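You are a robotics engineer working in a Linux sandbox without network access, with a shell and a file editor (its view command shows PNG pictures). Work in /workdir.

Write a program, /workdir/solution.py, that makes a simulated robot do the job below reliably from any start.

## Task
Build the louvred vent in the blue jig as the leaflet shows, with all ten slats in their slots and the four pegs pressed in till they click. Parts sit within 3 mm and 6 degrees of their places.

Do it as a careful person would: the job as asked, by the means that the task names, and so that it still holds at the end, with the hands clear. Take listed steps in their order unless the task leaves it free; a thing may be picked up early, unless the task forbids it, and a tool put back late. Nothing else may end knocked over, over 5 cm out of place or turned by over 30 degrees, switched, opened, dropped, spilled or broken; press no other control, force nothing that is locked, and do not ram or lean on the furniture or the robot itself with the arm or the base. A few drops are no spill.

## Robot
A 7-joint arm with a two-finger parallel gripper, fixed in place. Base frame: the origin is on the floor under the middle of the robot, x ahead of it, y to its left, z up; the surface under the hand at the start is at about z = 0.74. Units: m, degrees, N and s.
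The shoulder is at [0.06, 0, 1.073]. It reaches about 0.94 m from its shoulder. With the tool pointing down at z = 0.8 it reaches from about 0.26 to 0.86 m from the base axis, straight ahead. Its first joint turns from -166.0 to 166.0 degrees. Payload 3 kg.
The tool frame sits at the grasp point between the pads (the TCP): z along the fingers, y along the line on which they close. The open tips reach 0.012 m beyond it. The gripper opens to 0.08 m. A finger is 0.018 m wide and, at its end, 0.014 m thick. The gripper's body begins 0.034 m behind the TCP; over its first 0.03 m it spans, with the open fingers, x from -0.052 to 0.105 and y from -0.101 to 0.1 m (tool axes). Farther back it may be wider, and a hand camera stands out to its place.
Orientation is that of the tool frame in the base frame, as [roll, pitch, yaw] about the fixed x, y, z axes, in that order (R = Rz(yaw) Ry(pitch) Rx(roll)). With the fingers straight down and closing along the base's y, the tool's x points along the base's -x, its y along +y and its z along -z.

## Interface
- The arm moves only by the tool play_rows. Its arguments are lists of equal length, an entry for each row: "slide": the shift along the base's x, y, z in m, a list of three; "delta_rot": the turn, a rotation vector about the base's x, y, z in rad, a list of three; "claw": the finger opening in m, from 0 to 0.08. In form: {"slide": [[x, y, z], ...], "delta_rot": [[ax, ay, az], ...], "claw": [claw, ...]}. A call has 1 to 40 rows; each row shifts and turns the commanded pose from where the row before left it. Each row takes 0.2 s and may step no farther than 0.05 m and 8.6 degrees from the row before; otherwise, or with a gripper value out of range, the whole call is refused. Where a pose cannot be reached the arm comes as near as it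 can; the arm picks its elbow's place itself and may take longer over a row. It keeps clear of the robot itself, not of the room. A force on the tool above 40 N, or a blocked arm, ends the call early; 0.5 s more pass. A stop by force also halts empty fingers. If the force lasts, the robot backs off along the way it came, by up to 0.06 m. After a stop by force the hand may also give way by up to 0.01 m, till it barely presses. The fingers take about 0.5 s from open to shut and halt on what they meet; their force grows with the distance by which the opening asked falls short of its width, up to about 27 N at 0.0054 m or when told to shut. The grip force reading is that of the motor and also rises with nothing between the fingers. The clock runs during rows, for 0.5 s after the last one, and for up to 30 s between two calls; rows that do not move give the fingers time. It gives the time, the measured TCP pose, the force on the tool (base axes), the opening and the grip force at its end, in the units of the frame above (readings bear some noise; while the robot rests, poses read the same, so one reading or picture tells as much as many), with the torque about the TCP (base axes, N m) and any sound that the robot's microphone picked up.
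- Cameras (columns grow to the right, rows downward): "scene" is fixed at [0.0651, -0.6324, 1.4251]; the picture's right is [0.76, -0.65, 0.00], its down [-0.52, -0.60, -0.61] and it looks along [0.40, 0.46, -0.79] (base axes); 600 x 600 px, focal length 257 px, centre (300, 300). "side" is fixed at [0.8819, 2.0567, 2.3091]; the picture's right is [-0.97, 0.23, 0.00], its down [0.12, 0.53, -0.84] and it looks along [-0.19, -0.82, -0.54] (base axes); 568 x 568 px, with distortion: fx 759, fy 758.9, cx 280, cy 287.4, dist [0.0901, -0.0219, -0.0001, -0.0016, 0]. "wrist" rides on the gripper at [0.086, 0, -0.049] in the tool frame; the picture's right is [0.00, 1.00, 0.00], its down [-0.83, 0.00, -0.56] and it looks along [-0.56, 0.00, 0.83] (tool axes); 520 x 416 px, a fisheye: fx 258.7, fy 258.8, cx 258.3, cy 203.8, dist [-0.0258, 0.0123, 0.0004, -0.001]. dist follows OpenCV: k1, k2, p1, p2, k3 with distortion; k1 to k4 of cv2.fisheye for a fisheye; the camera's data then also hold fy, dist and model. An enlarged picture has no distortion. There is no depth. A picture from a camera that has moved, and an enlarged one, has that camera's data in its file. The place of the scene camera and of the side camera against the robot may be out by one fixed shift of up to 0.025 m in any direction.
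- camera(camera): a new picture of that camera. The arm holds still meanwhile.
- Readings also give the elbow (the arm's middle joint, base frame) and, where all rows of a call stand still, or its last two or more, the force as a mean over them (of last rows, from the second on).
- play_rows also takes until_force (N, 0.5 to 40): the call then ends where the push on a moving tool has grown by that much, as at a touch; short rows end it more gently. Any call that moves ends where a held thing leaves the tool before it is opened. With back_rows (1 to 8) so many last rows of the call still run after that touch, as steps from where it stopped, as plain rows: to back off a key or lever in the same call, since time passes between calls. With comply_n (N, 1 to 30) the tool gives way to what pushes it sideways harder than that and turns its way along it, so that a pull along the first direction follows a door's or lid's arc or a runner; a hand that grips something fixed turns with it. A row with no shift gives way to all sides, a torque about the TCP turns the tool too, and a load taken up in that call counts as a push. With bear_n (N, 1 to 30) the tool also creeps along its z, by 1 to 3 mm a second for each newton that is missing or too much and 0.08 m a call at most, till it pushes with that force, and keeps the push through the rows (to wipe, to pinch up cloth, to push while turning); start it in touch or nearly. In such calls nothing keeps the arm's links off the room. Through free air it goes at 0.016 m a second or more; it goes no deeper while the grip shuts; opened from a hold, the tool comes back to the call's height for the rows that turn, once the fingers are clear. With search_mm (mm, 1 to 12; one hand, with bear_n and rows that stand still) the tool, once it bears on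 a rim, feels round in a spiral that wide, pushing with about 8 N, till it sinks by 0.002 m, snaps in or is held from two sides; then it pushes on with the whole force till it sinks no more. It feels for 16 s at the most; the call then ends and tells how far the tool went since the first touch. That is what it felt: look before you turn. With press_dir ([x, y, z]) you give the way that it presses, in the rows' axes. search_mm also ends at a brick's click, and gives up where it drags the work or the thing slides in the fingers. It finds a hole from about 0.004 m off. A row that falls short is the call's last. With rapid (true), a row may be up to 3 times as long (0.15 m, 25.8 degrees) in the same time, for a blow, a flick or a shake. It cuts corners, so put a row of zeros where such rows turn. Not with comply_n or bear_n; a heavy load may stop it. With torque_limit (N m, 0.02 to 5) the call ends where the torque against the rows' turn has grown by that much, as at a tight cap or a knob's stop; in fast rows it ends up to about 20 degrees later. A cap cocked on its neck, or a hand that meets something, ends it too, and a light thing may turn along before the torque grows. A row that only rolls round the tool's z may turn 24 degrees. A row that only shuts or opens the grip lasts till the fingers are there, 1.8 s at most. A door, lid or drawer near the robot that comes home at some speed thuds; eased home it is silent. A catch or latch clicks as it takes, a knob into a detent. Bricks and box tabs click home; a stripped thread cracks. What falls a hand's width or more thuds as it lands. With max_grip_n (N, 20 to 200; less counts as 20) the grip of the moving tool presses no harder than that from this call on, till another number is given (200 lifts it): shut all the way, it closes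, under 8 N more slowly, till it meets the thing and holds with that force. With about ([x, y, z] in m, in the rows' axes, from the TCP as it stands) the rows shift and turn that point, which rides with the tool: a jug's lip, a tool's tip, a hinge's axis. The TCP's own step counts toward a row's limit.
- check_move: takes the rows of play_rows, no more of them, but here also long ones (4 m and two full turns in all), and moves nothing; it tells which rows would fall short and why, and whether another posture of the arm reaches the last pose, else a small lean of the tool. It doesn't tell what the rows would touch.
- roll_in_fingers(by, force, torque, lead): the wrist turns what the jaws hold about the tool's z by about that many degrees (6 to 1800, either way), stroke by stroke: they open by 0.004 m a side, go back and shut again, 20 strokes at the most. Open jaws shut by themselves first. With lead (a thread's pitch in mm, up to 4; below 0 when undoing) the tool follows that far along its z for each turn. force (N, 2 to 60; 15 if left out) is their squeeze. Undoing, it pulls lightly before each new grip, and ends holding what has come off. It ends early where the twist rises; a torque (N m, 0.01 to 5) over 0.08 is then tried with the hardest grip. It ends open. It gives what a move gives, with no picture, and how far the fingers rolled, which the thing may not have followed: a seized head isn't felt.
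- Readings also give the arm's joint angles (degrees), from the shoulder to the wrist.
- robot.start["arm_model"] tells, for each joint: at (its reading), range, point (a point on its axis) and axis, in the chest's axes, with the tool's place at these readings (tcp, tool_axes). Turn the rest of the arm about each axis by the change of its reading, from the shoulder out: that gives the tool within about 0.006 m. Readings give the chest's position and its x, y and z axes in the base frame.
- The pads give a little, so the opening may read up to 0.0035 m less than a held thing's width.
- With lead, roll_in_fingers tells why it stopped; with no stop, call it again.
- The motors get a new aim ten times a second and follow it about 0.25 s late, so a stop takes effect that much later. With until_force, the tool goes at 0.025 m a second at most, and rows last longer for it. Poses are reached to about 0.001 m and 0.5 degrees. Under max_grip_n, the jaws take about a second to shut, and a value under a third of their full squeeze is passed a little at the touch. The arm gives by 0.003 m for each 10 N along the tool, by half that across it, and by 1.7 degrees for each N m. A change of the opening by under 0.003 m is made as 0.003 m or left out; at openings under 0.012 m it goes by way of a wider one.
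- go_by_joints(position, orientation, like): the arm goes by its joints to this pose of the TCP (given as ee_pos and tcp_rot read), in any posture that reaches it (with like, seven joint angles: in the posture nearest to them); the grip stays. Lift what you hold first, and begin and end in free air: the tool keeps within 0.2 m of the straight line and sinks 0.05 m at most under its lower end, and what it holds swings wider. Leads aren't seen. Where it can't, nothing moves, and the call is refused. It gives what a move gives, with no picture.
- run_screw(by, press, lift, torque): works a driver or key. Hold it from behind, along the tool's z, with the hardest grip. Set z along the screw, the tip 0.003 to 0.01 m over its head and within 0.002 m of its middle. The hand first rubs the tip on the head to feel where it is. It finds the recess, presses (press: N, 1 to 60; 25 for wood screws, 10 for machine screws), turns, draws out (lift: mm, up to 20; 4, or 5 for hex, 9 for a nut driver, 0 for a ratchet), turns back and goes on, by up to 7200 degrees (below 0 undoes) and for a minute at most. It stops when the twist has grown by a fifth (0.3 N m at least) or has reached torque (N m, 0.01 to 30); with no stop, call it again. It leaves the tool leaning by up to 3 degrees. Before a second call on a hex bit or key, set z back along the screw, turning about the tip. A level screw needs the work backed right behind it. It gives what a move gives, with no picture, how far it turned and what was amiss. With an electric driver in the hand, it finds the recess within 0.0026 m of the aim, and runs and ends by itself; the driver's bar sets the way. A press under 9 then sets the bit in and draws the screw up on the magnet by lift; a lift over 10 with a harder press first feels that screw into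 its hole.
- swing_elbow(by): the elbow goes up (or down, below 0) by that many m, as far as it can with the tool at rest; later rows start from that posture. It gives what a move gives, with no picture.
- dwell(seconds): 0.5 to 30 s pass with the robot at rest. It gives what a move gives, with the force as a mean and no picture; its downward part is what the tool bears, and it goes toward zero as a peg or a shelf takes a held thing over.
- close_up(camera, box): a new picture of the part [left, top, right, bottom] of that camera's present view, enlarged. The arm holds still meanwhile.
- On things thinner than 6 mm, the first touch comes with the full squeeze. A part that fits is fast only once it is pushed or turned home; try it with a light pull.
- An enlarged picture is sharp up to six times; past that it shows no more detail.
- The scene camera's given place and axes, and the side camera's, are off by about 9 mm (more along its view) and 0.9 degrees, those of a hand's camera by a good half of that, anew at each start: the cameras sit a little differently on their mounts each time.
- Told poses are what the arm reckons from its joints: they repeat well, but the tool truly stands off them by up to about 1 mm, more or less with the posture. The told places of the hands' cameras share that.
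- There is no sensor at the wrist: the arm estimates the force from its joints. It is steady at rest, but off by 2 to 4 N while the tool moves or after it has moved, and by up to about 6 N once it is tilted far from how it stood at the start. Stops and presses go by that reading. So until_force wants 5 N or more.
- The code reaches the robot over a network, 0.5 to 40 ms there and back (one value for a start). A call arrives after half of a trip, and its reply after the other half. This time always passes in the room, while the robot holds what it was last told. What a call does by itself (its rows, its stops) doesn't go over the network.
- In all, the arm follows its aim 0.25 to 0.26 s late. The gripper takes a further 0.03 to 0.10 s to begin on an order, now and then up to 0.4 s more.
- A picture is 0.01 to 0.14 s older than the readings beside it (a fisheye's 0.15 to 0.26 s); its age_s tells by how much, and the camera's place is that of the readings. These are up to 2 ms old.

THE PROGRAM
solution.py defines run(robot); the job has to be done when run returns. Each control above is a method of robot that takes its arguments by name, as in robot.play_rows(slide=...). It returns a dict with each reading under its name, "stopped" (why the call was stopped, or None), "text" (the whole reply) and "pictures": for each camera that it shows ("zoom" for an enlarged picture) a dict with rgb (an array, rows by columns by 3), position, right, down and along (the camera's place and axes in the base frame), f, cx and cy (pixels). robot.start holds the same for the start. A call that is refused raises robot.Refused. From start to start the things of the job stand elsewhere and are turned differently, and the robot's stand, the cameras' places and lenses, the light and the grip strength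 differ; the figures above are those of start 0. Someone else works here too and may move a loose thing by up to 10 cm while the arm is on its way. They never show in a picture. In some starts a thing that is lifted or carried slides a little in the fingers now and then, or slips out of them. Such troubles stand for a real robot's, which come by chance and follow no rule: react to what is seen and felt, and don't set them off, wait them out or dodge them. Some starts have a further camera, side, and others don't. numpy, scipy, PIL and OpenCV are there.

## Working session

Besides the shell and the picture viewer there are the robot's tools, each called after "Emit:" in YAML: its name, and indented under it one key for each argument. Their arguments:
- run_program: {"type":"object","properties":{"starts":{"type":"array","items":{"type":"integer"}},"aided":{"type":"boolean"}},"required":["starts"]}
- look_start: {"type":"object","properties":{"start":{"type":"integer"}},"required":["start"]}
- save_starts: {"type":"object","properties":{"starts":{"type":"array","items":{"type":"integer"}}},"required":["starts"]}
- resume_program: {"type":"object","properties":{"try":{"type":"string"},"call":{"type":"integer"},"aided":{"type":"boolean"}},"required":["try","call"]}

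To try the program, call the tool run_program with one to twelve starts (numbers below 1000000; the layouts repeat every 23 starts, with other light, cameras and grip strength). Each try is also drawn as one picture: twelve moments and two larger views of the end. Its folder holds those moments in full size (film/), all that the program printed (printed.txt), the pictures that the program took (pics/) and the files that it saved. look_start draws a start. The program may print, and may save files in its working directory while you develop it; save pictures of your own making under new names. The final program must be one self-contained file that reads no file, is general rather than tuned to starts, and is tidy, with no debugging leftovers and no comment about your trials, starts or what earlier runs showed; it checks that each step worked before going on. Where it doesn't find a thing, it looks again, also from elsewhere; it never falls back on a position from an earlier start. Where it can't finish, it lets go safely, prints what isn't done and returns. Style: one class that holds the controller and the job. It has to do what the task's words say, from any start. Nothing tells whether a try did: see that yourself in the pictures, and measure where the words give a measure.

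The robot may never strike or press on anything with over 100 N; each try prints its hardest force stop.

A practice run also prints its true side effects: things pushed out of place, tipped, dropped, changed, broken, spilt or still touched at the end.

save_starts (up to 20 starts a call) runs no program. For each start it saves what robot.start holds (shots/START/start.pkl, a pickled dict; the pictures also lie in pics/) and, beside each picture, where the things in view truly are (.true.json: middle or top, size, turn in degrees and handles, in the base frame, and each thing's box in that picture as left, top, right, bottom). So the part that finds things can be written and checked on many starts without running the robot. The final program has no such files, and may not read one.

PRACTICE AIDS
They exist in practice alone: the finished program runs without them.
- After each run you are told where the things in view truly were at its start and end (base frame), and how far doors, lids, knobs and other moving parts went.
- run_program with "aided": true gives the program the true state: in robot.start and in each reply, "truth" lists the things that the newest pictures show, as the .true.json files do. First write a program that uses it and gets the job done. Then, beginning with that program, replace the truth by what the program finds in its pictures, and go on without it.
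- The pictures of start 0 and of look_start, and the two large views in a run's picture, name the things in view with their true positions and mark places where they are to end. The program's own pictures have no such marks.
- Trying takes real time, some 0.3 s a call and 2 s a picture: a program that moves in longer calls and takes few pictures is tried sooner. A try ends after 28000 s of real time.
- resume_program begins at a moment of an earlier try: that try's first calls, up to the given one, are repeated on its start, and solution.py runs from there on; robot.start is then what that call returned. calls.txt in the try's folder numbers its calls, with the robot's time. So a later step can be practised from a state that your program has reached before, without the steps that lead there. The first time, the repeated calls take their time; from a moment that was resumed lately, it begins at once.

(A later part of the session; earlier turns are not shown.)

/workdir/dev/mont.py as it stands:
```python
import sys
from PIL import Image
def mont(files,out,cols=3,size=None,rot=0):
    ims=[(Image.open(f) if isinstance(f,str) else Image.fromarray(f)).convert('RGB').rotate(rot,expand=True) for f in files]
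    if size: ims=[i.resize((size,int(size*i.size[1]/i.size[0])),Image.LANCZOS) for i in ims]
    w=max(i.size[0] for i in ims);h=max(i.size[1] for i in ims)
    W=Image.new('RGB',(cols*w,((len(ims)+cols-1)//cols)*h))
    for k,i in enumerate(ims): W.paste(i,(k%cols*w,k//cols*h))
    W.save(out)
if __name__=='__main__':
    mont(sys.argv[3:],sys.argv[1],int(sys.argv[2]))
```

```bash
cd /workdir; cat src/e_look.py
```

```text
    # ------------------------------------------------------------ looking

    def picture(self, points):
        """An enlarged wrist picture that takes in the points."""
        local = carry(inverse(self.tool @ self.mount), points)
        angle = np.arctan2(np.hypot(local[:, 0], local[:, 1]), local[:, 2])
        angle = angle * np.polyval([*self.lens["dist"][::-1], 1], angle.clip(0, 1.3) ** 2)
        at = self.lens["f"] * angle[:, None] * unit(local[:, :2]) + (self.lens["cx"], self.lens["cy"])
        size = np.array(self.lens["rgb"].shape[1::-1])
        low = np.clip(at.min(0), 0, size - 40)
        box = np.r_[low, np.clip(at.max(0), low + 40, size)].round().astype(int).tolist()
        shot = self.robot.close_up(camera="wrist", box=box)["pictures"]["zoom"]
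        return self.make_view(shot)

    def make_view(self, shot):
        axes = Rotation.from_matrix(np.array([shot["right"], shot["down"], shot["along"]]).T).as_matrix()
        tool = posed(axes @ CAMERA_MOUNT[:3, :3].T, self.tool[:3, 3])
        view = Item(tool=tool, pose=tool @ self.mount, focal=shot["f"],
                    centre=np.array([shot["cx"], shot["cy"]]) - 0.5,
                    image=cv2.GaussianBlur(np.asarray(shot["rgb"], np.float32), (0, 0), 0.7),
                    fingers=[(shape, tool @ shift(0, side * self.width / 2)) for side, shape in FINGERS.items()])
        view.fingers.append((PALM, tool))
        view.hue = hues(cv2.GaussianBlur(view.image, (0, 0), 0.8))
        view.masks = colour_masks(view.hue - (guess_bench_hue(view.hue) if self.bench_hue is None else self.bench_hue))
        return view

    def look_from(self, target, distance, headings, pitches=(20,), dip=20, roll=0):
        """Takes the camera to where it sees the target `dip` degrees off the fingers' direction.

        Earlier headings and pitches are preferred.
        """
        choices = [shift(*target) @ turn("z", heading) @ DOWN @ turn("x", roll) @ turn("y", pitch - dip)
                   @ shift(0, 0, -distance) @ turn("y", dip) @ shift(*-self.mount[:3, 3])
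                   for pitch in pitches for heading in headings]
        _, room, gap = self.assess(choices)
        order = np.argsort(-np.minimum(np.minimum(room, gap - 10), 12), kind="stable")
        return any(self.travel(choices[k]) for k in order[:3] if room[k] >= 0 and gap[k] > 8)

    # ------------------------------------------------------------ the jig and the camera's mount

    def blue_patch(self, view):
        """Pose, length and width of the largest blue patch within reach on the bench."""
        frame, half = shift(350, 0, self.bench + JIG_THICKNESS), np.array([600, 900])
        blue, valid = plan_view(view, view.masks["blue"], frame, half, 3.0)
        mask = cv2.morphologyEx(((blue > 0.7) & valid).astype(np.uint8), cv2.MORPH_OPEN, np.ones((9, 9)))
        patches = [points for points in blobs(mask, half, 3.0, 8000) if oblong(points)[1] < 560]
        patches = [points for points in patches if 300 < np.linalg.norm(points.mean(0) + frame[:2, 3]) < 800]
        if not patches:
            return None
        pose, length, width = oblong(max(patches, key=len))
        pose = frame @ pose
        return pose @ turn("z", 180 * (pose[:2, 1] @ pose[:2, 3] < 0)), length, width

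    def jig_in(self, view):
        """The jig's pose by this picture alone, or None."""
        patch = self.blue_patch(view)
        if patch is None or abs(patch[1] - 440) > 70 or abs(patch[2] - 236) > 50:
            return None
        pose, share = fit_pose([view], SHAPES["jig"], patch[0], (20, 20, 20, 1, 1, 3), (20, 10, 5, 2.5, 1.5))
        return pose if share > 0.45 else None

    def find_jig(self):
        def below():
            return self.picture(carry(shift(*(self.tool @ self.mount)[:2, 3], self.bench), ring(0, 0, 0, 420)))

        for angle in (None, 0, -35, 35, -70, 70):
            if angle is not None:
                self.look_from(carry(turn("z", angle), (480, 0, self.bench)), 430, [angle])
            for _ in range(2):
                patch = self.blue_patch(below())
                if patch is None:
                    break
                self.look_from(patch[0][:3, 3], 380, bearing(patch[0][:3, 3]) + np.array([0, 30, -30]))
                view = self.picture(carry(patch[0], ring(0, 0, 0, 260)))
                self.jig = self.jig_in(view)
                if self.jig is not None:
                    hue, valid = plan_view(view, view.hue, self.jig, (190, 90), 4.0)
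                    self.bench_hue = np.median(hue[valid], 0) - JIG_HUE
                    return
        raise RuntimeError("the jig was not found")

    def calibrate(self):
        """Finds how the camera sits on the hand, and the jig's exact pose, from views all round."""
        shape, matches = SHAPES["jig"], []
        headings = bearing(self.jig[:3, 1]) + np.array([0, 20, -20, 40, -40])
        for heading, pitch in ((0, 30), (-70, 5), (70, 5)):
            self.look_from(self.jig[:3, 3], 350, headings + heading, (pitch, 20), dip=25)
            view = self.picture(carry(self.jig, shape.corners * 1.05))
            pose = self.jig_in(view)
            if pose is not None:
                matches.append(match_edges(view, shape, pose, False, 1.0))
        if len(matches) > 1:
            self.solve_mount(matches)
        for x, y, heading, pitch, dip, roll in ((1, -1, 90, 0, 15, 0), (1, 1, 150, 0, 20, 0), (-1, 1, 90, 0, 25, -20),
                                                (-1, -1, 30, 35, 35, 0), (-1, 1, 0, 0, 20, 25), (-1, -1, -90, 5, 15, 0),
                                                (1, 1, -90, 30, 25, 0), (1, -1, 0, 20, 15, -25), (1, 1, 0, -5, 25, 0)):
            corner = self.jig @ shift(175 * x, 72 * y)
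            self.look_from(corner[:3, 3], 230, headings + heading, (pitch, 20), dip, roll)
            view = self.picture(carry(corner, ring(0, 0, 0, 70)))
            pose, share = fit_pose([view], shape, self.jig, (8, 8, 8, 1, 1, 1), (10, 5, 2.5, 1.2, 0.6))
            if share > 0.45:
                matches.append(match_edges(view, shape, pose, False, 0.6))
        if len(matches) < 7:
            raise RuntimeError("the jig was not seen well enough to calibrate the camera")
        self.solve_mount(matches)

    def solve_mount(self, matches):
        """Each picture may be a little off the place that the arm tells for it."""
        mount, jig = self.mount, shift(*self.jig[:3, 3]) @ turn("z", bearing(self.jig[:3, 0]))

        def errors(x):
            self.mount, self.jig = mount @ twist(x[:6]), jig @ twist(x[6:12])
            for match, play in zip(matches, x[12:].reshape(-1, 3)):
                match.view.pose = shift(*play) @ match.view.tool @ self.mount
            priors = np.repeat(np.r_[300 * x[9:11], x[12:]], 20)
            return np.concatenate([misses(match, self.jig) * match.weight for match in matches] + [priors])

        scale = np.r_[np.repeat([1, 3e-3, 1, 3e-3], 3), np.ones(3 * len(matches))]
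        rough = least_squares(errors, 0 * scale, x_scale=scale, max_nfev=10)
        errors(least_squares(errors, rough.x, x_scale=scale, loss="cauchy", f_scale=0.4, max_nfev=10).x)
        self.bench = self.jig[2, 3] - JIG_THICKNESS

    # ------------------------------------------------------------ finding the things

    def survey_views(self, aside=0):
        """Pictures of the whole bench from straight above."""
        views = []
        for k, y in enumerate((-60, 190)):
            for x in (480, 240, 0, -240, -480)[::(-1) ** k]:
                target = carry(self.jig, (x + aside, y + aside / 2, 0))
                out = target[:2] - SHOULDER
                self.look_from(target, 400, bearing(out) + np.array([0, 30, -30]), (15, 5, 30, -5, -15, -25), 20)
                views.append(self.picture(carry(self.jig, ring(x, y, 0, 240))))
        return views

    def find_leaflet(self, views):
        """The leaflet stands behind the jig and leans back from its foot."""
        frame, half = self.jig @ shift(0, 260, -JIG_THICKNESS), np.array([640, 130])
        patches = blobs(colour_plan(views, "white", frame, (0,), half, 2.0) > 0.5, half, 2.0, 5000)
        if patches:
            corners = cv2.approxPolyDP(cv2.convexHull(max(patches, key=len)), 5, True)[:, 0]
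            sides = np.roll(corners, -1, 0) - corners
            foot = sides[:, 0].argmax()
            pose = shift(*corners[foot] + sides[foot] / 2) @ turn("z", bearing(sides[foot])) @ turn("x", -25)
            self.things = [thing for thing in self.things if thing.kind != "leaflet"]
            self.things.append(new_thing("leaflet", frame @ pose))

    def likely_poses(self, views, kind, count, quarter=0, height=0):
        """Where the colours suggest a thing of the kind, lying so high over the bench, and how strongly."""
        shape, rest = SHAPES[kind], resting(kind, quarter)
        frame = self.jig @ shift(*SEARCH_MIDDLE, height - JIG_THICKNESS)
        top = carry(rest, shape.corners)[:, 2].max()
        levels = (6,) if kind == "peg" else (max(2, top - 18) if kind in ("rail", "slat") else 2, top - 2)
        covers = [(other, pose) for other, pose in self.covers()
                  if other.colour == shape.colour or carry(pose, other.corners)[:, 2].max() > frame[2, 3] + 8]
        step = 4.0 if shape.high[0] > 90 else 2.0
        plan = colour_plan(views, shape.colour, frame, levels, SEARCH_HALF, step, covers)
        return [(frame @ place @ rest, likeness)
                for place, likeness in likely_places(plan, shape, rest, SEARCH_HALF, step, count)]

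    def find_upright(self, views, kind, count):
        """Up to `count` things of the kind that lie properly on the bench."""
        shape, covers, found = SHAPES[kind], self.covers(), []
        for guess, likeness in self.likely_poses(views, kind, count + 3):
            near = nearest_views(views, shape, guess)
            pose, share = fit_lengthwise(near, shape, guess, covers)
            if kind == "peg" and gaps(bounds(kind, pose)[None], self.obstacles()[1:]) < -3:
                pose, share = fit_pose(near, shape, pose, (4, 4, 4, 15, 15, 0), (8, 4, 2, 1), covers)
                pose = level_peg(pose)
            if min(likeness, share) > 0.35 and likeness * share > 0.25:
                found.append((likeness * share, pose))
        found.sort(key=lambda fit: -fit[0])
        note("found", kind, np.array([fit[0] for fit in found]))
        return [new_thing(kind, pose) for _, pose in found[:count]]

    def take_stock(self, views):
        for kind, count in STOCK.items():
            self.things += self.find_upright(views, kind, count)
            if kind == "slat":
                self.add_racks()
        self.find_missing(views)

    def settled(self, kind, pose):
        """The thing at a pose that was fitted freely; set exactly level if it lies on the bench."""
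        if kind == "peg":
            pose = level_peg(pose)
        elif kind in ("strip", "slat") and quarter_of(kind, pose) > 1:
            pose = pose @ rolled(kind, 180)
        quarter = quarter_of(kind, pose)
        flat = pose @ inverse(resting(kind, quarter))
        middle = bounds(kind, pose)[:, 3]
        level_pose = shift(z=self.bench) @ turn("z", bearing(flat[:3, 0])) @ resting(kind, quarter)
        level_pose[:2, 3] += middle[:2] - bounds(kind, level_pose)[:2, 3]
        if np.abs(carry(pose - level_pose, SHAPES[kind].corners)).max() < 3.5:
            return new_thing(kind, level_pose, fallen=quarter > 0, inspected=True)
        return new_thing(kind, pose, fallen=True, inspected=True)

    def fit_freely(self, views, kind, guess):
        """The pose of a thing that may lie any way up near the guess, and the share of edges borne out."""
        def best():
            sunk = -gaps(np.array([bounds(kind, pose) for pose, _ in fits]), ground).clip(max=0)
            worths = [share for _, share in fits] - 0.02 * sunk
            return max((fit for fit, worth in zip(fits, worths) if worth > worths.max() - doubt),
                       key=lambda fit: evidence(views, shape, fit[0], covers))

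        shape, covers, ground = SHAPES[kind], self.covers(), self.obstacles()[:2]
        if shape.high[0] > 100:  # the shorter parts reach into slots and holes
            ground += [bounds(thing.kind, thing.pose) for thing in self.things if thing.built]
        doubt = 0.2 if "stile" in kind else 0.03  # a stile's plain faces fit easily, its slots don't
        rolls = (0, 35, -35) if kind == "peg" else range(0, {"block": 1, "strip": 180, "slat": 180}.get(kind, 360), 30)
        flips = (0, 35, -35, 145, 180, 215) if kind == "peg" else FLIPS if "stile" in kind else [0]
        fits = [fit_resting(views, shape, guess, 8, covers)]
        for reaches in ((16, 8, 4, 2, 1), (8, 4, 2, 1)):
            middle = bounds(kind, guess)[:, 3]
            for roll, flip in product(rolls, flips):
                pose = guess @ rolled(kind, roll, flip)
                for slack, steps in (((15, 15, 15, 0, 8, 8), reaches), ((8, 8, 8, 15, 8, 8), reaches[1:])):
                    fits.append(fit_pose(views, shape, pose, slack, steps, covers, posed(pose[:3, :3], middle)))
                    pose = fits[-1][0]
            fits.append(fit_lengthwise(views, shape, best()[0], covers))
            guess = best()[0]
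        return best()

    def inspect(self, kind, guess):
        """Looks from three sides at what may be a thing of the kind, whichever way up; None if it is none."""
        shape, middle, views = SHAPES[kind], bounds(kind, guess)[:, 3], []
        reach = np.linalg.norm(shape.high - shape.low) / 2 + 35
        for heading in (110, 0, -110):
            headings = bearing(middle[:2] - SHOULDER) + heading * np.array([1, 0.5, 0])
            self.look_from(middle, 120 + reach, headings, (0, 20, 40, -20), 25)
            views.append(self.anchored(self.picture(middle + ring(0, 0, 0, reach))))
        pose, share = self.fit_freely(views, kind, guess)
        note("inspect", kind, views[0].n, share, pp(inverse(self.jig) @ pose), quarter_of(kind, pose), "from", pp(inverse(self.jig) @ guess))
        twins = [bounds(kind, thing.pose) for thing in self.things
                 if thing.kind == kind and abs(thing.pose[:3, 0] @ pose[:3, 0]) > 0.97]
        known = gaps(bounds(kind, pose)[None], twins) < -0.7 * min(shape.high - shape.low)
        return self.settled(kind, pose) if share > 0.55 and not known else None

    def could_lie(self, kind, pose):
        """Whether a thing at the pose would be over the bench, with something to bear it."""
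        body = bounds(kind, pose)
        over_bench = (np.abs(carry(inverse(self.jig), body[:, 3])[:2] - BENCH_MIDDLE) < BENCH_HALF).all()
        return over_bench and gaps(body[None], self.obstacles())[0] < 14

    def search(self, views, kind):
        """Looks for a thing that may have fallen any way up, and onto others."""
        guesses = [(thing.pose, 0.6) for thing in self.lost if thing.kind == kind]
        for height, quarter in product(range(0, 61, 12), [0] if kind in ("peg", "block") else (0, 1)):
            guesses += self.likely_poses(views, kind, 4, quarter, height)
        tried = []
        for pose, _ in sorted(guesses, key=lambda guess: (not self.could_lie(kind, guess[0]), -guess[1])):
            middle = bounds(kind, pose)[:, 3]
            if len(tried) < 4 and all(np.linalg.norm(middle - other) > 20 for other in tried):
                tried.append(middle)
                if thing := self.inspect(kind, pose):
                    return thing
        return None

    def find_missing(self, views):
        for kind, count in STOCK.items():
            while sum(thing.kind == kind for thing in self.things) < count and (thing := self.search(views, kind)):
                self.things.append(thing)
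                self.lost = [other for other in self.lost if other.kind != kind]
        self.add_racks()

    def look_again(self, aside):
        """Finds the loose things that are no longer where they were."""
        views = self.survey_views(aside)
        for thing in [thing for kind in STOCK for thing in self.loose(kind)]:
            shape = SHAPES[thing.kind]
            pose, share = fit_lengthwise(nearest_views(views, shape, thing.pose), shape, thing.pose, self.covers(thing))
            if share < 0.6: note("still there?", thing.kind, share, apart(pose, thing.pose)[0])
            if share < 0.45 or np.abs(carry(pose - thing.pose, shape.corners)).max() > 5:
                self.forget(thing)
        self.find_missing(views)
        if self.lost:
            raise InterruptedError(f"the {self.lost[0].kind} was not found again")

    def forget(self, thing):
        self.things = [other for other in self.things if other is not thing]

    def lose(self, thing, why):
        """Gives up what was known of the thing, but for where it would be had it fallen straight down."""
        self.forget(thing)
        poses = np.array([shift(z=-depth) @ thing.pose for depth in range(0, 600, 3)])
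        gap = gaps(carry_boxes(poses, [bounds(thing.kind, np.eye(4))]), self.obstacles())
        self.lost.append(new_thing(thing.kind, poses[np.argmax(gap < 1)]))
        raise InterruptedError(f"the {thing.kind} {why}")

    def tell_stiles_apart(self):
        """Only a close look shows on which side the slots are, and which way they lean."""
        stiles = self.loose("near stile") + self.loose("far stile")
        kinds, readings = [stile.kind for stile in stiles], []
        for stile in stiles:
            views, covers = [], self.covers(stile)
            for x in (-70, 70):
                part = stile.pose @ shift(x, 0, FRAME_TOP)
                self.look_at(part[:3, 3], 200)
                views.append(self.picture(carry(part, cuboid(-130, 130, -35, 35, -40, 0))))
            fits = {kind: [fit_lengthwise(views, SHAPES[kind], stile.pose @ turn("z", angle), covers)[0]
                           for angle in (0, 180)] for kind in kinds}
            readings.append({kind: max(((slot_score(views, SHAPES[kind], pose, covers), pose) for pose in poses),
                                       key=lambda fit: fit[0]) for kind, poses in fits.items()})
            note("stile", stile.kind, [(kind, np.array([slot_score(views, SHAPES[kind], pose, covers) for pose in poses])) for kind, poses in fits.items()])
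        kinds = max(kinds, kinds[::-1], key=lambda order: sum(seen[kind][0] for seen, kind in zip(readings, order)))
        for stile, seen, kind in zip(stiles, readings, kinds):
            stile.kind, stile.pose = kind, seen[kind][1]

    def add_racks(self):
        """A rack stands under every row of five slats."""
        slats = [slat for slat in self.loose("slat") if not slat.fallen]
        for slat in slats:
            row = [other for other in slats if apart(slat.pose, other.pose)[0] < 2.3 * RACK_PITCH]
            if len(row) == 5:
                self.things = [thing for thing in self.things
                               if thing.kind != "rack" or apart(thing.pose, slat.pose)[0] > 150]
                middle = posed(slat.pose[:3, :3], np.mean([other.pose[:3, 3] for other in row], 0))
                self.things.append(new_thing("rack", middle @ inverse(resting("slat"))))

    def loose(self, kind):
        return [thing for thing in self.things if thing.kind == kind and not thing.built]

    def covers(self, thing=None):
        return bodies(other for other in self.things if other is not thing and other.kind != "rack")

    def see(self, thing, margin=12):
        shape = SHAPES[thing.kind]
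        corners = cuboid(*np.c_[shape.low - margin, shape.high + margin].ravel())
        return self.picture(carry(thing.pose, np.vstack([corners * (share, 1, 1) for share in (1, 0.5, 0)])))

    def look_at(self, point, distance):
        headings = heading_of(self.aim), *(bearing(point[:2] - SHOULDER) + np.array([0, 45, -45, 180]))
        self.look_from(point, distance, headings, (25, 10, 40, -10, -25), 25)

    def anchored(self, view):
        """Takes the arm's error out of a view, if it shows enough of the jig."""
        pose, share = fit_pose([view], SHAPES["jig"], self.jig, (1, 1, 1, 0.2, 0.2, 0.2), (4, 2, 1), self.covers(),
                               pivot=shift(*view.pose[:3, 3]))
        if share > 0.65:
            view.pose = self.jig @ inverse(pose) @ view.pose
        return view

    def see_from_above(self, thing, margin=25):
        self.look_at(bounds(thing.kind, thing.pose)[:, 3], 150 + 0.8 * SHAPES[thing.kind].high[0])
        return self.anchored(self.see(thing, margin))
```

```bash
cd /workdir; cat src/f_job.py
```

```text
    # ------------------------------------------------------------ planning a part's way

    def deliveries(self, ways, targets, obstacles):
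        """The grasps with which a thing can be brought to one of the targets, each with its best target."""
        costs = self.rate([(target, way) for way in ways for target in targets], obstacles).reshape(-1, len(targets))
        return [Item(grasp=way, target=targets[row.argmin()], cost=way.cost + row.min())
                for way, row in zip(ways, costs) if np.isfinite(row).any()]

    def best_plan(self, thing, plans, obstacles, least_room=0.0):
        costs = self.rate([(thing.pose, plan.grasp) for plan in plans], obstacles, least_room)
        costs += [plan.cost for plan in plans]
        return plans[costs.argmin()] if np.isfinite(costs).any() else None

    def usable(self, thing, ways, obstacles):
        """The grasps with which the thing can be taken where it lies, the best first."""
        costs = self.rate([(thing.pose, way) for way in ways], obstacles) + [way.cost for way in ways]
        return [ways[k] for k in np.argsort(costs) if costs[k] < np.inf]

    def lie_clear(self, thing, poses, clearance):
        """At which of the poses the thing would lie on the bench or the jig's middle, clear of all else."""
        boxes = carry_boxes(inverse(self.jig) @ [thing.pose, *poses], [bounds(thing.kind, np.eye(4))])
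        middle, spread = boxes[:, 0, :, 3], (np.abs(boxes[..., :3]) @ boxes[..., 4:])[:, 0, :, 0]
        extent, height = np.abs(middle[:, :2] - BENCH_MIDDLE) + spread[:, :2], (middle - spread)[:, 2]
        limit = np.clip(extent[0] + 1, BENCH_HALF - 25, BENCH_HALF - 15)
        on_bench = (extent < limit).all(1) & (height < 2 - JIG_THICKNESS)
        on_plate = (np.abs(middle) < PLATE - 15)[:, :2].all(1) & (np.abs(height - PLATE[2]) < 3)
        boxes[on_plate, :, 2, 3] += clearance + 3
        gap = gaps(carry_boxes([self.jig], boxes[:, 0]), self.obstacles(thing)[1:])[0]
        return ((on_bench | on_plate) & (gap > clearance))[1:]

    def free_places(self, thing, clearance):
        """Poses at which the thing could be put down, the nearest first."""
        rest, long = resting(thing.kind, quarter_of(thing.kind, thing.pose)), SHAPES[thing.kind].high[0] > 100
        flat = inverse(self.jig) @ thing.pose @ inverse(rest)
        here, angle = flat[:2, 3], bearing(flat[:3, 0])
        spots = np.vstack([ring(*here, -JIG_THICKNESS, far, 24 if far else 1)
                           for far in (0, 20, 40, 60, 80, 110, 140, 180, 230, 290, 360, 440)])
        moves = list(product(spots, angle + np.array((0, 10, -10) if long else range(0, 360, 30))))
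        if thing.fallen and SHAPES[thing.kind].high[0] > 90:
            spots = [*product(range(-560, 561, 20), range(-160, 321, 20), [-JIG_THICKNESS]),
                     *product(range(-80, 81, 20), range(-45, 46, 9), [PLATE[2]])]
            moves += product(spots, range(0, 360, 90 if long else 45))
        moves.sort(key=lambda move: np.hypot(*move[0][:2] - here) + abs(wrap(move[1] - angle)) / 3)
        poses = np.array([self.jig @ shift(*spot) @ turn("z", heading) @ rest for spot, heading in moves])
        return poses[self.lie_clear(thing, poses, clearance)]

    def plan_move(self, thing, plans, later):
        """A makeshift grasp, and a place from which one of the plans will work among the `later` obstacles."""
        now = self.obstacles(thing)
        ways = self.usable(thing, grasps(thing.kind, True, quarter_of(thing.kind, thing.pose)), now)
        rest = shift(z=self.bench) @ resting(thing.kind, quarter_of(thing.kind, thing.pose))
        plans = [plan for plan in plans
                 if gaps(carry_boxes([rest @ plan.grasp.pose], plan.grasp.boxes), now[:1]).min() > 0]
        plans = sorted(plans, key=lambda plan: plan.cost)[::len(plans) // 20 + 1]
        places = self.free_places(thing, 25 if thing.kind == "peg" else 5) if ways and plans else []
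        for room, drop, tried in ((6.0, 0, ways[:10]), (1.0, 5 * (thing.kind == "peg"), ways[::len(ways) // 40 + 1])):
            for first in range(0, len(places), 40):
                batch = places[first:first + 40]
                costs = self.rate([(place, plan.grasp) for place in batch for plan in plans], later, room)
                share = np.isfinite(costs).reshape(len(batch), -1).mean(1)
                for place in batch[share > (0.9 if thing.kind == "peg" else 0)]:
                    target = shift(z=drop) @ place
                    for way, cost in zip(tried, self.rate([(target, way.shut or way) for way in tried], now, room / 2)):
                        if cost < np.inf and (way.lifts or self.slides_freely(thing, way, place, now)):
                            return Item(grasp=way, target=target)
        return None

    def slides_freely(self, thing, grasp, place, obstacles):
        poses = [thing.pose, *line(thing.pose, shift(*place[:2, 3], thing.pose[2, 3]), 10), place]
        gap = gaps(carry_boxes(poses, [bounds(thing.kind, np.eye(4))]), obstacles[1:])
        return (apart(thing.pose, place)[1] < 15 and gap.min() > min(2, gap[0, 0] - 2)
                and np.isfinite(self.rate([(pose, grasp) for pose in poses], obstacles)).all())

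    # ------------------------------------------------------------ handling

    def reach_down(self, goal, way_up):
        """Brings the open fingers down round a thing; where one meets a rim it tries a little aside."""
        for aside in (0, 1.5, -1.5):
            low = goal @ shift(y=aside)
            self.glide(shift(*way_up) @ low, pace=5, until_force=12)
            self.settle(shift(*way_up) @ low)
            self.glide(low, pace=3, until_force=9)
            if apart(self.tool, low)[0] < 3:
                self.settle(low)
                return True
            note("  BLOCKED", aside, pp(inverse(low) @ self.tool))
            self.follow([shift(*5 * unit(way_up)) @ self.aim], pace=3)
        return False

    def pick(self, thing, grasp):
        """Grips the thing, after a last look from close by."""
        shape, covers = SHAPES[thing.kind], self.covers(thing)
        views = [] if thing.kind == "peg" else [self.see_from_above(thing)]
        self.opening, out = grasp.opening, way_out(thing.pose @ grasp.pose)
        self.go(shift(*HOVER * out) @ thing.pose @ grasp.pose)
        views.append(self.see(thing))
        pose, share = fit_lengthwise(views, shape, thing.pose, covers)
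        near, near_share = fit_resting(views[-1:], shape, pose, 2, covers)
        note("pick", thing.kind, views[-1].n, "share", share, near_share, pp(inverse(thing.pose) @ pose), grasp.opening, pp(grasp.pose @ DOWN))
        doubtful = share < 0.25 or near_share < (0.25 if thing.inspected else 0.45)
        if doubtful or apart(pose, near)[0] > 4 or apart(pose, thing.pose)[0] > 10:
            self.lose(thing, "is no longer where it was")
        pose = pose if shape.high[0] > 100 else near  # the near view shows too little of the longest parts
        if thing.kind == "slat" and not thing.fallen:
            self.berths = [berth for berth in self.berths[-4:] if apart(berth, pose)[0] > 20] + [pose]
        thing.home, thing.grasp, goal = pose, grasp.shut or grasp, pose @ grasp.pose
        if not self.reach_down(goal, out * min(HOVER, carry(pose, shape.corners)[:, 2].max() + 24 - goal[2, 3])):
            grasp.cost += SHUNNED
            raise InterruptedError(f"something is in the way at the {thing.kind}")
        for opening in range(grasp.opening - 4, 11, -4) if grasp.shut else ():
            self.set_jaws(opening)
        self.set_jaws(0.0)
        note("  grip", self.width, pp(inverse(goal) @ self.tool), self.reading["force"])
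        slack = 8 if abs(grasp.pose[2, 1]) > 0.15 else 3
        if abs(self.width - grasp.width) > slack:
            grasp.cost += SHUNNED
            self.set_jaws(grasp.opening)
            self.lose(thing, "was not caught by the fingers")
        miss = (inverse(self.tool) @ goal)[:3, 3]
        thing.grip, thing.width = shift(miss[0], 0, miss[2]) @ inverse(thing.grasp.pose), self.width
        thing.pose = self.tool @ thing.grip
        thing.snapshot, thing.first_grip = self.see(thing, 10), thing.grip
        self.held, thing.built = thing, False

    def lift(self):
        """A slat that stands in a slot, or a peg that leans between slats, is drawn out the way it went in."""
        upward = self.held.pose[:3, 2]
        way = 32 * upward if self.held.kind in ("slat", "peg") and upward[2] > 0.6 else 15 * UP
        self.follow([shift(*way) @ self.aim], pace=4)
        self.rise(HOVER - way[2])

    def check_grip(self, moves):
        """Looks whether the held thing has made one of the moves since the fingers shut, and allows for it."""
        thing = self.held
        thing.pose = self.tool @ thing.first_grip
        view = self.see(thing, 10)
        move = slide_between(thing.snapshot, view, SHAPES[thing.kind], thing.first_grip, moves)
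        if move is not None: note("  SLID")
        thing.grip = thing.first_grip if move is None else move @ thing.first_grip
        thing.pose = self.tool @ thing.grip
        return view

    def sight(self, view):
        """How far to aim off, going by the held part's end and the stile that the camera sees under it."""
        held, error = self.held, np.zeros(3)
        stile = min(self.built("stile"), key=lambda stile: apart(stile.pose, view.pose)[0])
        for thing, slack, sign in ((stile, (1.5, 1.5, 0, 0, 0, 0), 1), (held, (2, 0.5, 0, 0, 0, 0.3), -1)):
            pose, share = fit_pose([view], SHAPES[thing.kind], thing.pose, slack, (2.5, 1.2, 0.6), self.covers(thing))
            error += sign * (share > 0.45) * (pose - thing.pose)[:3, 3].clip(-1.5, 1.5)
            note("  sight", thing.kind, share, (pose - thing.pose)[:3, 3] @ self.jig[:3, :2])
        return error

    def lower(self, target, way, tolerance, offsets=((0, 0),), force=9, sighted=False):
        """Takes the held thing along `way` to the target; where it meets a rim it tries a little aside."""
        def tool_at(share, offset=(0, 0)):
            return shift(*self.jig[:3, :2] @ offset * side - share * way) @ target @ inverse(thing.grip)

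        thing, length, share, side = self.held, np.linalg.norm(way), 1.0, 1
        self.go(shift(z=25) @ tool_at(1))
        view = self.check_grip(SLIDES)
        if sighted:
            target = shift(*self.sight(view)) @ target
        for count, offset in enumerate(offsets):
            self.glide(tool_at(share, offset), pace=6, until_force=12)
            self.settle(tool_at(share, offset))
            self.glide(tool_at(-1 / length, offset), pace=2, until_force=force)
            short = (tool_at(0, offset) - self.tool)[:3, 3] @ way / length
            if sighted and (short > tolerance or thing.kind == "slat"):
                self.check_grip(PIVOTS)
            ends = np.outer((1, -1), (SHAPES[thing.kind].high[0] * sighted, 0, 0))
            shorts = (carry(tool_at(0, offset) @ thing.grip, ends) - carry(self.tool @ thing.grip, ends)) @ way / length
            note("  down", offset, short, shorts, self.reading["force"], self.reading["torque"])
            if shorts.max() < tolerance:
                return True
            if count == 0 and np.ptp(shorts) > 4:
                side = -np.sign(target[:3, :3] @ ends[shorts.argmax()] @ self.jig[:3, 1])
            share = (shorts.max() + 3) / length
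            self.follow([shift(*-3 * way / length) @ self.aim], pace=3)
        return False

    def insert(self, *arguments, **options):
        if not self.lower(*arguments, **options):
            raise InterruptedError(f"the {self.held.kind} did not go into its place")

    def let_go(self, opening, away):
        thing, self.held = self.held, None
        thing.pose = self.tool @ thing.grip
        self.set_jaws(opening)
        self.follow([shift(*20 * unit(away)) @ self.aim], pace=6)
        self.rise(HOVER - 20)

    def push(self, start, end):
        """One gentle stroke of the shut fingers, and back."""
        self.opening = 0.0
        self.go(shift(z=HOVER) @ start)
        self.settle(shift(z=HOVER) @ start)
        self.glide(start, pace=5, until_force=9)
        self.settle(start)
        self.glide(end, pace=1.5, until_force=8)
        note("  pushed", pp(inverse(end) @ self.tool))
        self.glide(shift(z=3) @ start, pace=4, until_force=9)
        self.rise(HOVER)

    def drag(self, thing, plan):
        start = thing.pose @ plan.grasp.pose
        self.opening = 0.0
        self.go(shift(z=HOVER) @ start)
        self.glide(start, pace=4, until_force=6)
        self.glide(plan.target @ plan.grasp.pose, pace=4, bear_n=7)
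        self.aim = self.tool
        self.rise(HOVER)

    def relocate(self, thing, plan):
        if plan.grasp.width:
            self.pick(thing, plan.grasp)
            if plan.grasp.lifts:
                self.lift()
                self.lower(plan.target, -10 * UP, 3)
            else:
                self.glide(plan.target @ inverse(thing.grip), pace=6, spin=2)
            self.let_go(thing.grasp.opening, UP)
        else:
            self.drag(thing, plan)
        thing.pose = plan.target.copy()
        if thing.kind == "peg":
            thing.pose[2, 3] = self.bench + resting("peg")[2, 3]
        view = self.see_from_above(thing)
        thing.pose, share = fit_resting([view], SHAPES[thing.kind], thing.pose, 16, self.covers(thing))
        note("  relocated", view.n, share, pp(inverse(plan.target) @ thing.pose))
        if share < 0.75:
            self.review(thing)

    def move_aside(self, thing, plans, later):
        """Moves a thing that can't be taken properly where it lies to where it can."""
        plan = self.plan_move(thing, plans, later)
        if not plan and thing.fallen:  # then at least to where it can be lifted
            ways = [way for way in grasps(thing.kind, True, quarter_of(thing.kind, thing.pose)) if way.lifts]
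            plan = self.plan_move(thing, [Item(grasp=way, cost=way.cost) for way in ways], later)
        note("move aside", thing.kind, pp(inverse(self.jig) @ thing.pose), plan and pp(inverse(self.jig) @ plan.target))
        if plan and max(apart(thing.pose, plan.target)) > 1:
            self.relocate(thing, plan)
        return plan is not None

    def plan_shove(self, peg):
        """Where a stroke of the shut fingers begins and ends that pushes a peg towards more room."""
        strokes, obstacles, shut = [], self.obstacles(peg), make_grasp(np.eye(4), 0, 0, 0)
        for (along, depth), angle, heading, pitch in product(((7, 3), (7, -3), (-28, 1)), range(0, 360, 15),
                                                             range(0, 360, 90), (0, 20, 40)):
            spot = posed(self.jig[:3, :3], carry(peg.pose, (0, 0, along))) @ turn("z", angle)
            hand = shift(z=-depth) @ turn("z", heading) @ leaning(pitch)
            strokes.append([spot @ shift(-26) @ hand, spot @ shift(5) @ hand, spot @ shift(25)])
< truncated lines 253-325 >
...HALF[2]) @ turn("y", angle)
                       for target in targets for angle in (90, -90)]
        else:
            ways = grasps("slat", True)
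        obstacles = self.obstacles(slat)
        plans = self.deliveries(ways, targets, obstacles) if targets else []
        plan = self.best_plan(slat, plans, obstacles)
        note("rerack", len(plans), plan and pp(inverse(self.jig) @ plan.target))
        if not plan:
            return quarter_of("slat", slat.pose) and self.move_aside(slat, plans, obstacles)
        self.pick(slat, plan.grasp)
        self.lift()
        across = plan.target[:3, 1] @ self.jig[:3, :2]
        offsets = [0.8 * across * (-1) ** k * (k // 2) for k in range(1, 16)]
        targets = [about(plan.target[:3, 3], turn("z", angle)) @ plan.target for angle in (0, 2.5, -2.5)]
        if not any(self.lower(target, -18 * UP, 6.0, offsets, 7) for target in targets):
            raise InterruptedError("the slat did not go into the rack")
        self.let_go(plan.grasp.opening, UP)
        self.review(slat)
        return True

    def set_right(self):
        """Brings the parts that have fallen over the right way up, as far as there is room to."""
        for thing in [thing for thing in self.things if thing.fallen and thing.kind != "block"]:
            for _ in range(5):
                if not (thing.fallen and self.rerack(thing) if thing.kind == "slat"
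                        else quarter_of(thing.kind, thing.pose) and self.roll_over(thing)):
                    break

    def make_room(self):
        """Pegs and strips that the frame or their neighbours would hem in are moved while that is possible."""
        for thing in self.loose("peg") + self.loose("strip"):
            later = self.obstacles(thing, STRIP_TOP if thing.kind == "peg" else FRAME_TOP)
            plans = [Item(grasp=way, cost=way.cost) for way in grasps(thing.kind)]
            if np.isinf(self.rate([(thing.pose, plan.grasp) for plan in plans], later, 3.0)).all():
                self.move_aside(thing, plans, later)

    def fetch(self, kind, targets):
        """Lifts a thing of the kind with a grasp that suits one of the targets."""
        things = [thing for thing in self.loose(kind) if not (quarter_of(kind, thing.pose) or self.in_hole(thing))]
        for thing in sorted(things, key=lambda thing: (not thing.fallen, apart(thing.pose, targets[0])[0])):
            obstacles = self.obstacles(thing)
            plans = self.deliveries(grasps(kind), targets, obstacles)
            plan = self.best_plan(thing, plans, obstacles)
            if not plan and (self.rerack(thing) if kind == "slat" else self.move_aside(thing, plans, obstacles)):
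                plan = self.best_plan(thing, plans, obstacles)
            if plan:
                self.pick(thing, plan.grasp)
                self.lift()
                return thing, plan
        for peg in things if kind == "peg" else ():
            self.shove(peg)
        raise InterruptedError(f"no {kind} can be taken" if things else f"no loose {kind} was found")

    # ------------------------------------------------------------ the steps

    def built(self, word):
        return [thing for thing in self.things if thing.built and word in thing.kind]

    def in_hole(self, thing):
        return thing.kind == "peg" and thing.pose[2, 2] > 0.9 and abs((inverse(self.jig) @ thing.pose)[1, 3]) > 65

    def spanning(self, points, height):
        """The level pose midway between two points, with its x along the jig's x or y."""
        first, second = sorted(carry(inverse(self.jig), points), key=np.sum)
        return self.jig @ shift(*(first + second)[:2] / 2, height) @ turn("z", bearing(second - first))

    def across_stiles(self, x, height):
        return self.spanning([carry(stile.pose, (x, 0, 20)) for stile in self.built("stile")], height)

    def hole_in(self, kind, x, y):
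        """The mouth of the hole in a rail or strip at this corner of the frame."""
        reach, top = (STILE_Y if kind == "rail" else RAIL_X), SHAPES[kind].high[2]
        holes = [carry(thing.pose, (end, 0, top)) for thing in self.built(kind) for end in (reach, -reach)]
        return min(holes, key=lambda hole: np.linalg.norm(hole - carry(self.jig, (x, y, 0))))

    def miss_of(self, thing, target):
        """Looks how far the ends of a part that was laid lie off their places."""
        shape, thing.pose = SHAPES[thing.kind], target
        view = self.see_from_above(thing)
        thing.pose, share = fit_pose([view], shape, target, (5, 5, 0.3, 0.1, 2, 3), (8, 4, 2, 1), self.covers(thing))
        miss = np.abs(carry(inverse(target) @ thing.pose, [shape.low, shape.high]) - [shape.low, shape.high]).max(0)
        note("  placed", view.n, share, pp(inverse(target) @ thing.pose), miss)
        if share < 0.65 or miss[2] > 3.5:
            self.lose(thing, "does not lie in its place")
        return miss[:2].max()

    def lay(self, kind, place, drop, tolerance):
        """Lays a stile, rail or strip straight down into its place, and again if it lies a little off."""
        thing, plan = self.fetch(kind, [place] if "stile" in kind else [place, place @ turn("z", 180)])
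        for tries in range(4):
            if tries:
                self.pick(thing, plan.grasp)
                self.lift()
            self.insert(plan.target, -drop * UP, drop / 3.3, 1.2 * TRIES, 12, sighted=kind == "rail")
            self.let_go(plan.grasp.opening, UP)
            if self.miss_of(thing, plan.target) < tolerance + 0.3 * tries:
                thing.built, thing.fallen = True, False
                return
        self.lose(thing, "does not stay in its place")

    def lay_stile(self, kind, side):
        self.tell_stiles_apart()
        self.lay(kind, self.jig @ shift(0, side * (STILE_Y + 0.3)), 22, 2.0)

    def lay_rail(self, side):
        self.lay("rail", self.across_stiles(side * RAIL_X, 0), 46, 2.0)

    def lay_strip(self, side):
        for rail in self.built("rail"):
            self.measure(rail, self.see_from_above(rail))
        holes = [self.hole_in("rail", end * RAIL_X, side * STILE_Y) for end in (-1, 1)]
        self.lay("strip", self.spanning(holes, FRAME_TOP), 8, 1.3)

    def check_strip(self, side):
        """Lays a strip again that has been knocked out of its place before a peg held it."""
        things = [thing for thing in self.things if side * (inverse(self.jig) @ thing.pose)[1, 3] > 0]
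        if any(map(self.in_hole, things)):
            return
        for strip in [thing for thing in things if thing.kind == "strip" and thing.built]:
            if self.miss_of(strip, strip.pose) < 2.0:
                return
            strip.built = False
        self.lay_strip(side)

    def measure(self, thing, view):
        """Follows the small shifts of a part that is built in."""
        pose, share = fit_pose([view], SHAPES[thing.kind], thing.pose, (1, 1, 0, 0, 0, 0.1), (2, 1), self.covers(thing))
        note("   measure", thing.kind, view.n, share, pp(inverse(self.jig) @ pose)[[0, 1, 5]])
        if share > 0.45:
            thing.pose = pose

    def slot(self, number):
        """The pose of a slat that is home in the slot."""
        return self.across_stiles(SLOT_X[number], 20) @ turn("x", SLOT_LEAN) @ shift(z=0.7)

    def slat_stands_out(self, slat, number):
        """How far the two ends of the slat stand out of its slot."""
        slat.pose = self.slot(number) @ shift(z=12)
        view = self.see_from_above(slat, 25)
        fits = [fit_pose([view], SHAPES["slat"], self.slot(number) @ shift(z=out), (0.5, 0, 8, 0, 2, 0.3), (4, 2, 1),
                         self.covers(slat)) for out in (0, 9, 18, 27, 36)]
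        slat.pose, share = max(fits, key=lambda fit: fit[1])
        note("  placed", view.n, share, pp(inverse(self.slot(number)) @ slat.pose))
        for stile in self.built("stile"):
            self.measure(stile, view)
        ends = carry(inverse(self.slot(number)) @ slat.pose, [(70, 0, 0), (-70, 0, 0)])
        if share < 0.5 or ends[:, 2].min() < -6:
            self.lose(slat, "is not in its slot")
        return ends[:, 2]

    def poke(self, thing, point, way, heading):
        """Pushes along `way` up to the point with the tips of the shut fingers."""
        tools = [shift(*point) @ turn("z", bearing(self.jig[:3, 0]) + heading + flip) @ DOWN @ shift(z=-FINGER_TIP)
                 for flip in FLIPS]
        _, room, gap = self.assess(tools, hand_boxes(0), self.obstacles(thing))
        tool = tools[np.minimum(room, gap).argmax()]
        self.push(shift(*-way) @ tool, tool)

    def nudge_slat(self, slat, number, outs):
        """Pushes an end that has caught on a stile off it, else the whole slat down its slot."""
        slot, end = self.slot(number), np.sign(outs[0] - outs[1])
        if outs.max() > 30:
            point = carry(slot, (end * (SLAT_HALF[0] + 7), 0, 30))
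            self.poke(slat, point, -end * 12 * slot[:3, 0], 90)
        else:
            point = carry(slot, (end * 40, 0, SLAT_HALF[2] + 1))
            self.poke(slat, point, -(outs.max() + 6) * slot[:3, 2], 0)

    def fit_slat(self, number):
        """The hand can't lean as far as the slot does, so the slat is set into its mouth and slides home."""
        mouth = self.slot(number) @ shift(0, -0.5, 15.5) @ turn("x", -10) @ shift(z=SLAT_HALF[2])
        slat, plan = self.fetch("slat", [mouth, mouth @ turn("z", 180)])
        self.insert(plan.target, -16 * mouth[:3, 2], 2.8, SLAT_TRIES, sighted=True)
        self.let_go(15, mouth[:3, 2])
        for _ in range(4):
            outs = self.slat_stands_out(slat, number)
            if outs.max() < 2.5:
                slat.pose, slat.built = self.slot(number), True
                return
            self.nudge_slat(slat, number, outs)
        self.lose(slat, "does not go home in its slot")

    def press_peg(self, peg, hole):
        """Presses slowly on the peg's head till it clicks. The hand keeps over the hole, and rocks a peg that binds."""
        tools = [hole @ shift(z=SHAPES["peg"].high[2] + FINGER_TIP) @ turn("z", 30 * k) @ DOWN for k in range(12)]
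        _, room, gap = self.assess(tools, hand_boxes(0), self.obstacles(peg))
        home = tools[np.minimum(room, gap).argmax()]
        above = shift(z=50) @ home
        self.opening = 0.0
        self.go(above)
        self.settle(above)
        idle, asides = self.reading["force"][2], list(1.2 * TRIES)
        self.glide(home, pace=2, until_force=6)
        for _ in range(70):
            force = self.reading["force"][2] - idle
            asides = asides[int(force > 27):]
            if not asides or (self.snapped and force > 18):
                break
            drift = (self.tool - home)[:2, 3] - asides[0]
            self.follow([shift(*-0.8 * drift.clip(-2, 2), np.clip((force - 32) / 5, -3, 1)) @ self.aim], pace=1)
        note("  pressed", self.snapped, self.tool[:3, 3] - home[:3, 3], force, len(asides))
        peg.pose = shift(z=max(0, self.tool[2, 3] - home[2, 3])) @ hole
        self.follow([above], pace=8)

    def fit_peg(self, x, y):
        self.check_strip(y)
        corner = x * RAIL_X, y * STILE_Y
        lower, upper = self.hole_in("rail", *corner), self.hole_in("strip", *corner)
        hole = posed(self.jig[:3, :3], (*(0.6 * lower + 0.4 * upper)[:2], self.jig[2, 3] + STRIP_TOP))
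        note("hole", lower - upper)
        peg = next((peg for peg in self.loose("peg") if self.in_hole(peg) and apart(peg.pose, hole)[0] < 45), None)
        if not peg:
            peg, plan = self.fetch("peg", [hole @ shift(z=23) @ turn("z", angle) for angle in range(0, 360, 15)])
            self.snapped = False
            self.insert(plan.target, -26 * UP, 7.0, 1.6 * TRIES, 7)
            self.let_go(plan.grasp.opening, UP)
        self.press_peg(peg, shift(*(lower - hole[:3, 3])[:2]) @ hole)
        if not self.snapped:
            raise InterruptedError("the peg did not click")
        peg.built, peg.fallen, self.snapped = True, False, False

    # ------------------------------------------------------------ the job

    def prepare(self):
        self.find_jig()
        views = self.survey_views()
        self.find_leaflet(views)
        self.calibrate()
        for view in views:
            view.pose = view.tool @ self.mount
        self.fixtures = [box(self.jig, corners.min(0), corners.max(0)) for corners in SHAPES["jig"].solids]
        self.fixtures.append(box(self.jig, -PLATE, PLATE))
        self.find_leaflet(views)
        self.take_stock(views)

    def put_back(self):
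        self.rise(max(0, self.bench + 110 - self.aim[2, 3]))
        if self.held:
            self.lower(self.held.home, -16 * UP, 4.0, TRIES)
            self.let_go(self.held.grasp.opening, UP)

    def recover(self, failures):
        """Puts back what the hand still holds, looks at the whole bench again, and tidies it."""
        self.put_back()
        self.opening = 80.0
        self.look_again(20 * (failures - 1) * (-1) ** failures)
        self.set_right()

    def attempt(self, step, *arguments):
        for failures in range(7):
            try:
                if failures:
                    self.recover(failures)
                return step(*arguments)
            except InterruptedError as setback:
                print(f"Setback: {setback}.")
                note("SETBACK", setback); checkpoint(self, "setback")
        raise RuntimeError("a step failed again and again")

    def steps(self):
        return [("far stile", self.lay_stile, "far stile", 1), ("near stile", self.lay_stile, "near stile", -1),
                ("left rail", self.lay_rail, -1), ("right rail", self.lay_rail, 1),
                *((f"slat {number + 1}", self.fit_slat, number) for number in range(10)),
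                ("near cover strip", self.lay_strip, -1), ("far cover strip", self.lay_strip, 1),
                *((f"peg {number + 1}", self.fit_peg, *corner)
                  for number, corner in enumerate(product((-1, 1), (-1, 1))))]

    def withdraw(self):
        """Leaves the hand empty and well above the bench."""
        with suppress(InterruptedError):
            self.put_back()
        self.rise(max(0, self.bench + 220 - self.aim[2, 3]))

    def build(self):
        steps = self.steps()
        try:
            if not self.things:
                self.prepare()
                note(len(self.things)); checkpoint(self, "prepared")
            for name, step, *arguments in steps[self.done:]:
                if step not in (self.fit_slat, self.fit_peg):
                    self.attempt(self.make_room)
                self.attempt(step, *arguments)
                self.done += 1
                checkpoint(self, name)
            print("The vent is built.")
        except (RuntimeError, self.robot.Refused) as reason:
            print(f"Stopped, because {reason}. Not done: {', '.join(step[0] for step in steps[self.done:])}.")
        self.withdraw()


def run(robot):
    VentBuilder(robot).build()
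```

```bash
cd /workdir; cat dev/off.py; ls runs/054_start84 | head -20; ls runs/054_start84/pics | sed -n 60,75p
```

```text
import sys,glob,pickle,time,os,json
sys.path.insert(0,'/workdir/dev')
from mont import mont
exec(''.join(open(f).read() for f in sorted(glob.glob('/workdir/src/*.py'))))
np.set_printoptions(precision=2, suppress=True, linewidth=200)
class Run:
    def __init__(s,name):
        s.dir='/workdir/runs/'+name
        d=pickle.load(open(s.dir+'/log.pkl','rb')); s.d=d; s.log=d['log']; s.files=sorted(glob.glob(s.dir+'/pics/*_zoom.png'),key=lambda f:int(os.path.basename(f).split('_')[0]))
        st=dict(d['start']); st['pictures']=pickle.load(open('/workdir/shots/0/start.pkl','rb'))['pictures']
        s.b=VentBuilder(Item(start=st)); s.b.__dict__.update({k:v for k,v in d['state'].items() if v is not None})
    def rgb(s,i): return cv2.imread(s.files[i])[...,::-1].copy()
    def view(s,i):
        s.b.reading=s.log[i]['reading']
        return s.b.make_view({**s.log[i]['shot'],'rgb':s.rgb(i)})
def draw(view,items,gain=1.3,k=2):
    im=cv2.resize(np.clip(view.image*gain,0,255).astype(np.uint8),None,fx=k,fy=k,interpolation=cv2.INTER_CUBIC)
    for shape,pose in items:
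        shape=SHAPES.get(shape,shape) if isinstance(shape,str) else shape
        for outline,col in ((False,(0,255,255)),(True,(0,255,0))):
            if not outline and not len(shape.creases): continue
            for u in model_edges(view,shape,pose,outline)[1]:
                cv2.circle(im,tuple(int(v) for v in np.round(((u+.5)*k-.5)*16)),9*k,col,-1,cv2.LINE_AA,4)
    return im
def pp(T): return np.r_[T[:3,3],np.degrees(rotvec(T))]
def note(*a): print(*a)
def show(run,idx,cols=4,size=420,out='/tmp/a.png',over=True):
    r=run if isinstance(run,Run) else Run(run); ims=[]
    for i in idx:
        v=r.view(i); L=r.log[i]
        items=[(t.kind,t.pose) for t in L['things'] if t.kind not in('rack','leaflet')] if over else []
        im=draw(v,items,k=1); cv2.putText(im,str(i),(5,25),0,.8,(255,255,255),2); ims.append(im)
    if out: mont(ims,out,cols,size)
    return ims
def load(run,call):
    d=pickle.load(open(f'/workdir/runs/{run}/ck_{call}.pkl','rb'))
    b=VentBuilder(Item(start={**d['start'],'pictures':{'wrist':d['lens']}})); b.__dict__.update(d); b.fixtures=b.fixtures[:9]+[box(b.jig,-PLATE,PLATE)]; return b
calls.txt
ck_103.pkl
ck_165.pkl
ck_204.pkl
ck_242.pkl
ck_279.pkl
ck_51.pkl
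film
film.png
log.pkl
notes.txt
pics
printed.txt
solution.py
084_zoom.png
093_zoom.json
093_zoom.png
096_zoom.json
096_zoom.png
106_zoom.json
106_zoom.png
111_zoom.json
111_zoom.png
120_zoom.json
120_zoom.png
124_zoom.json
124_zoom.png
130_zoom.json
130_zoom.png
133_zoom.json
```

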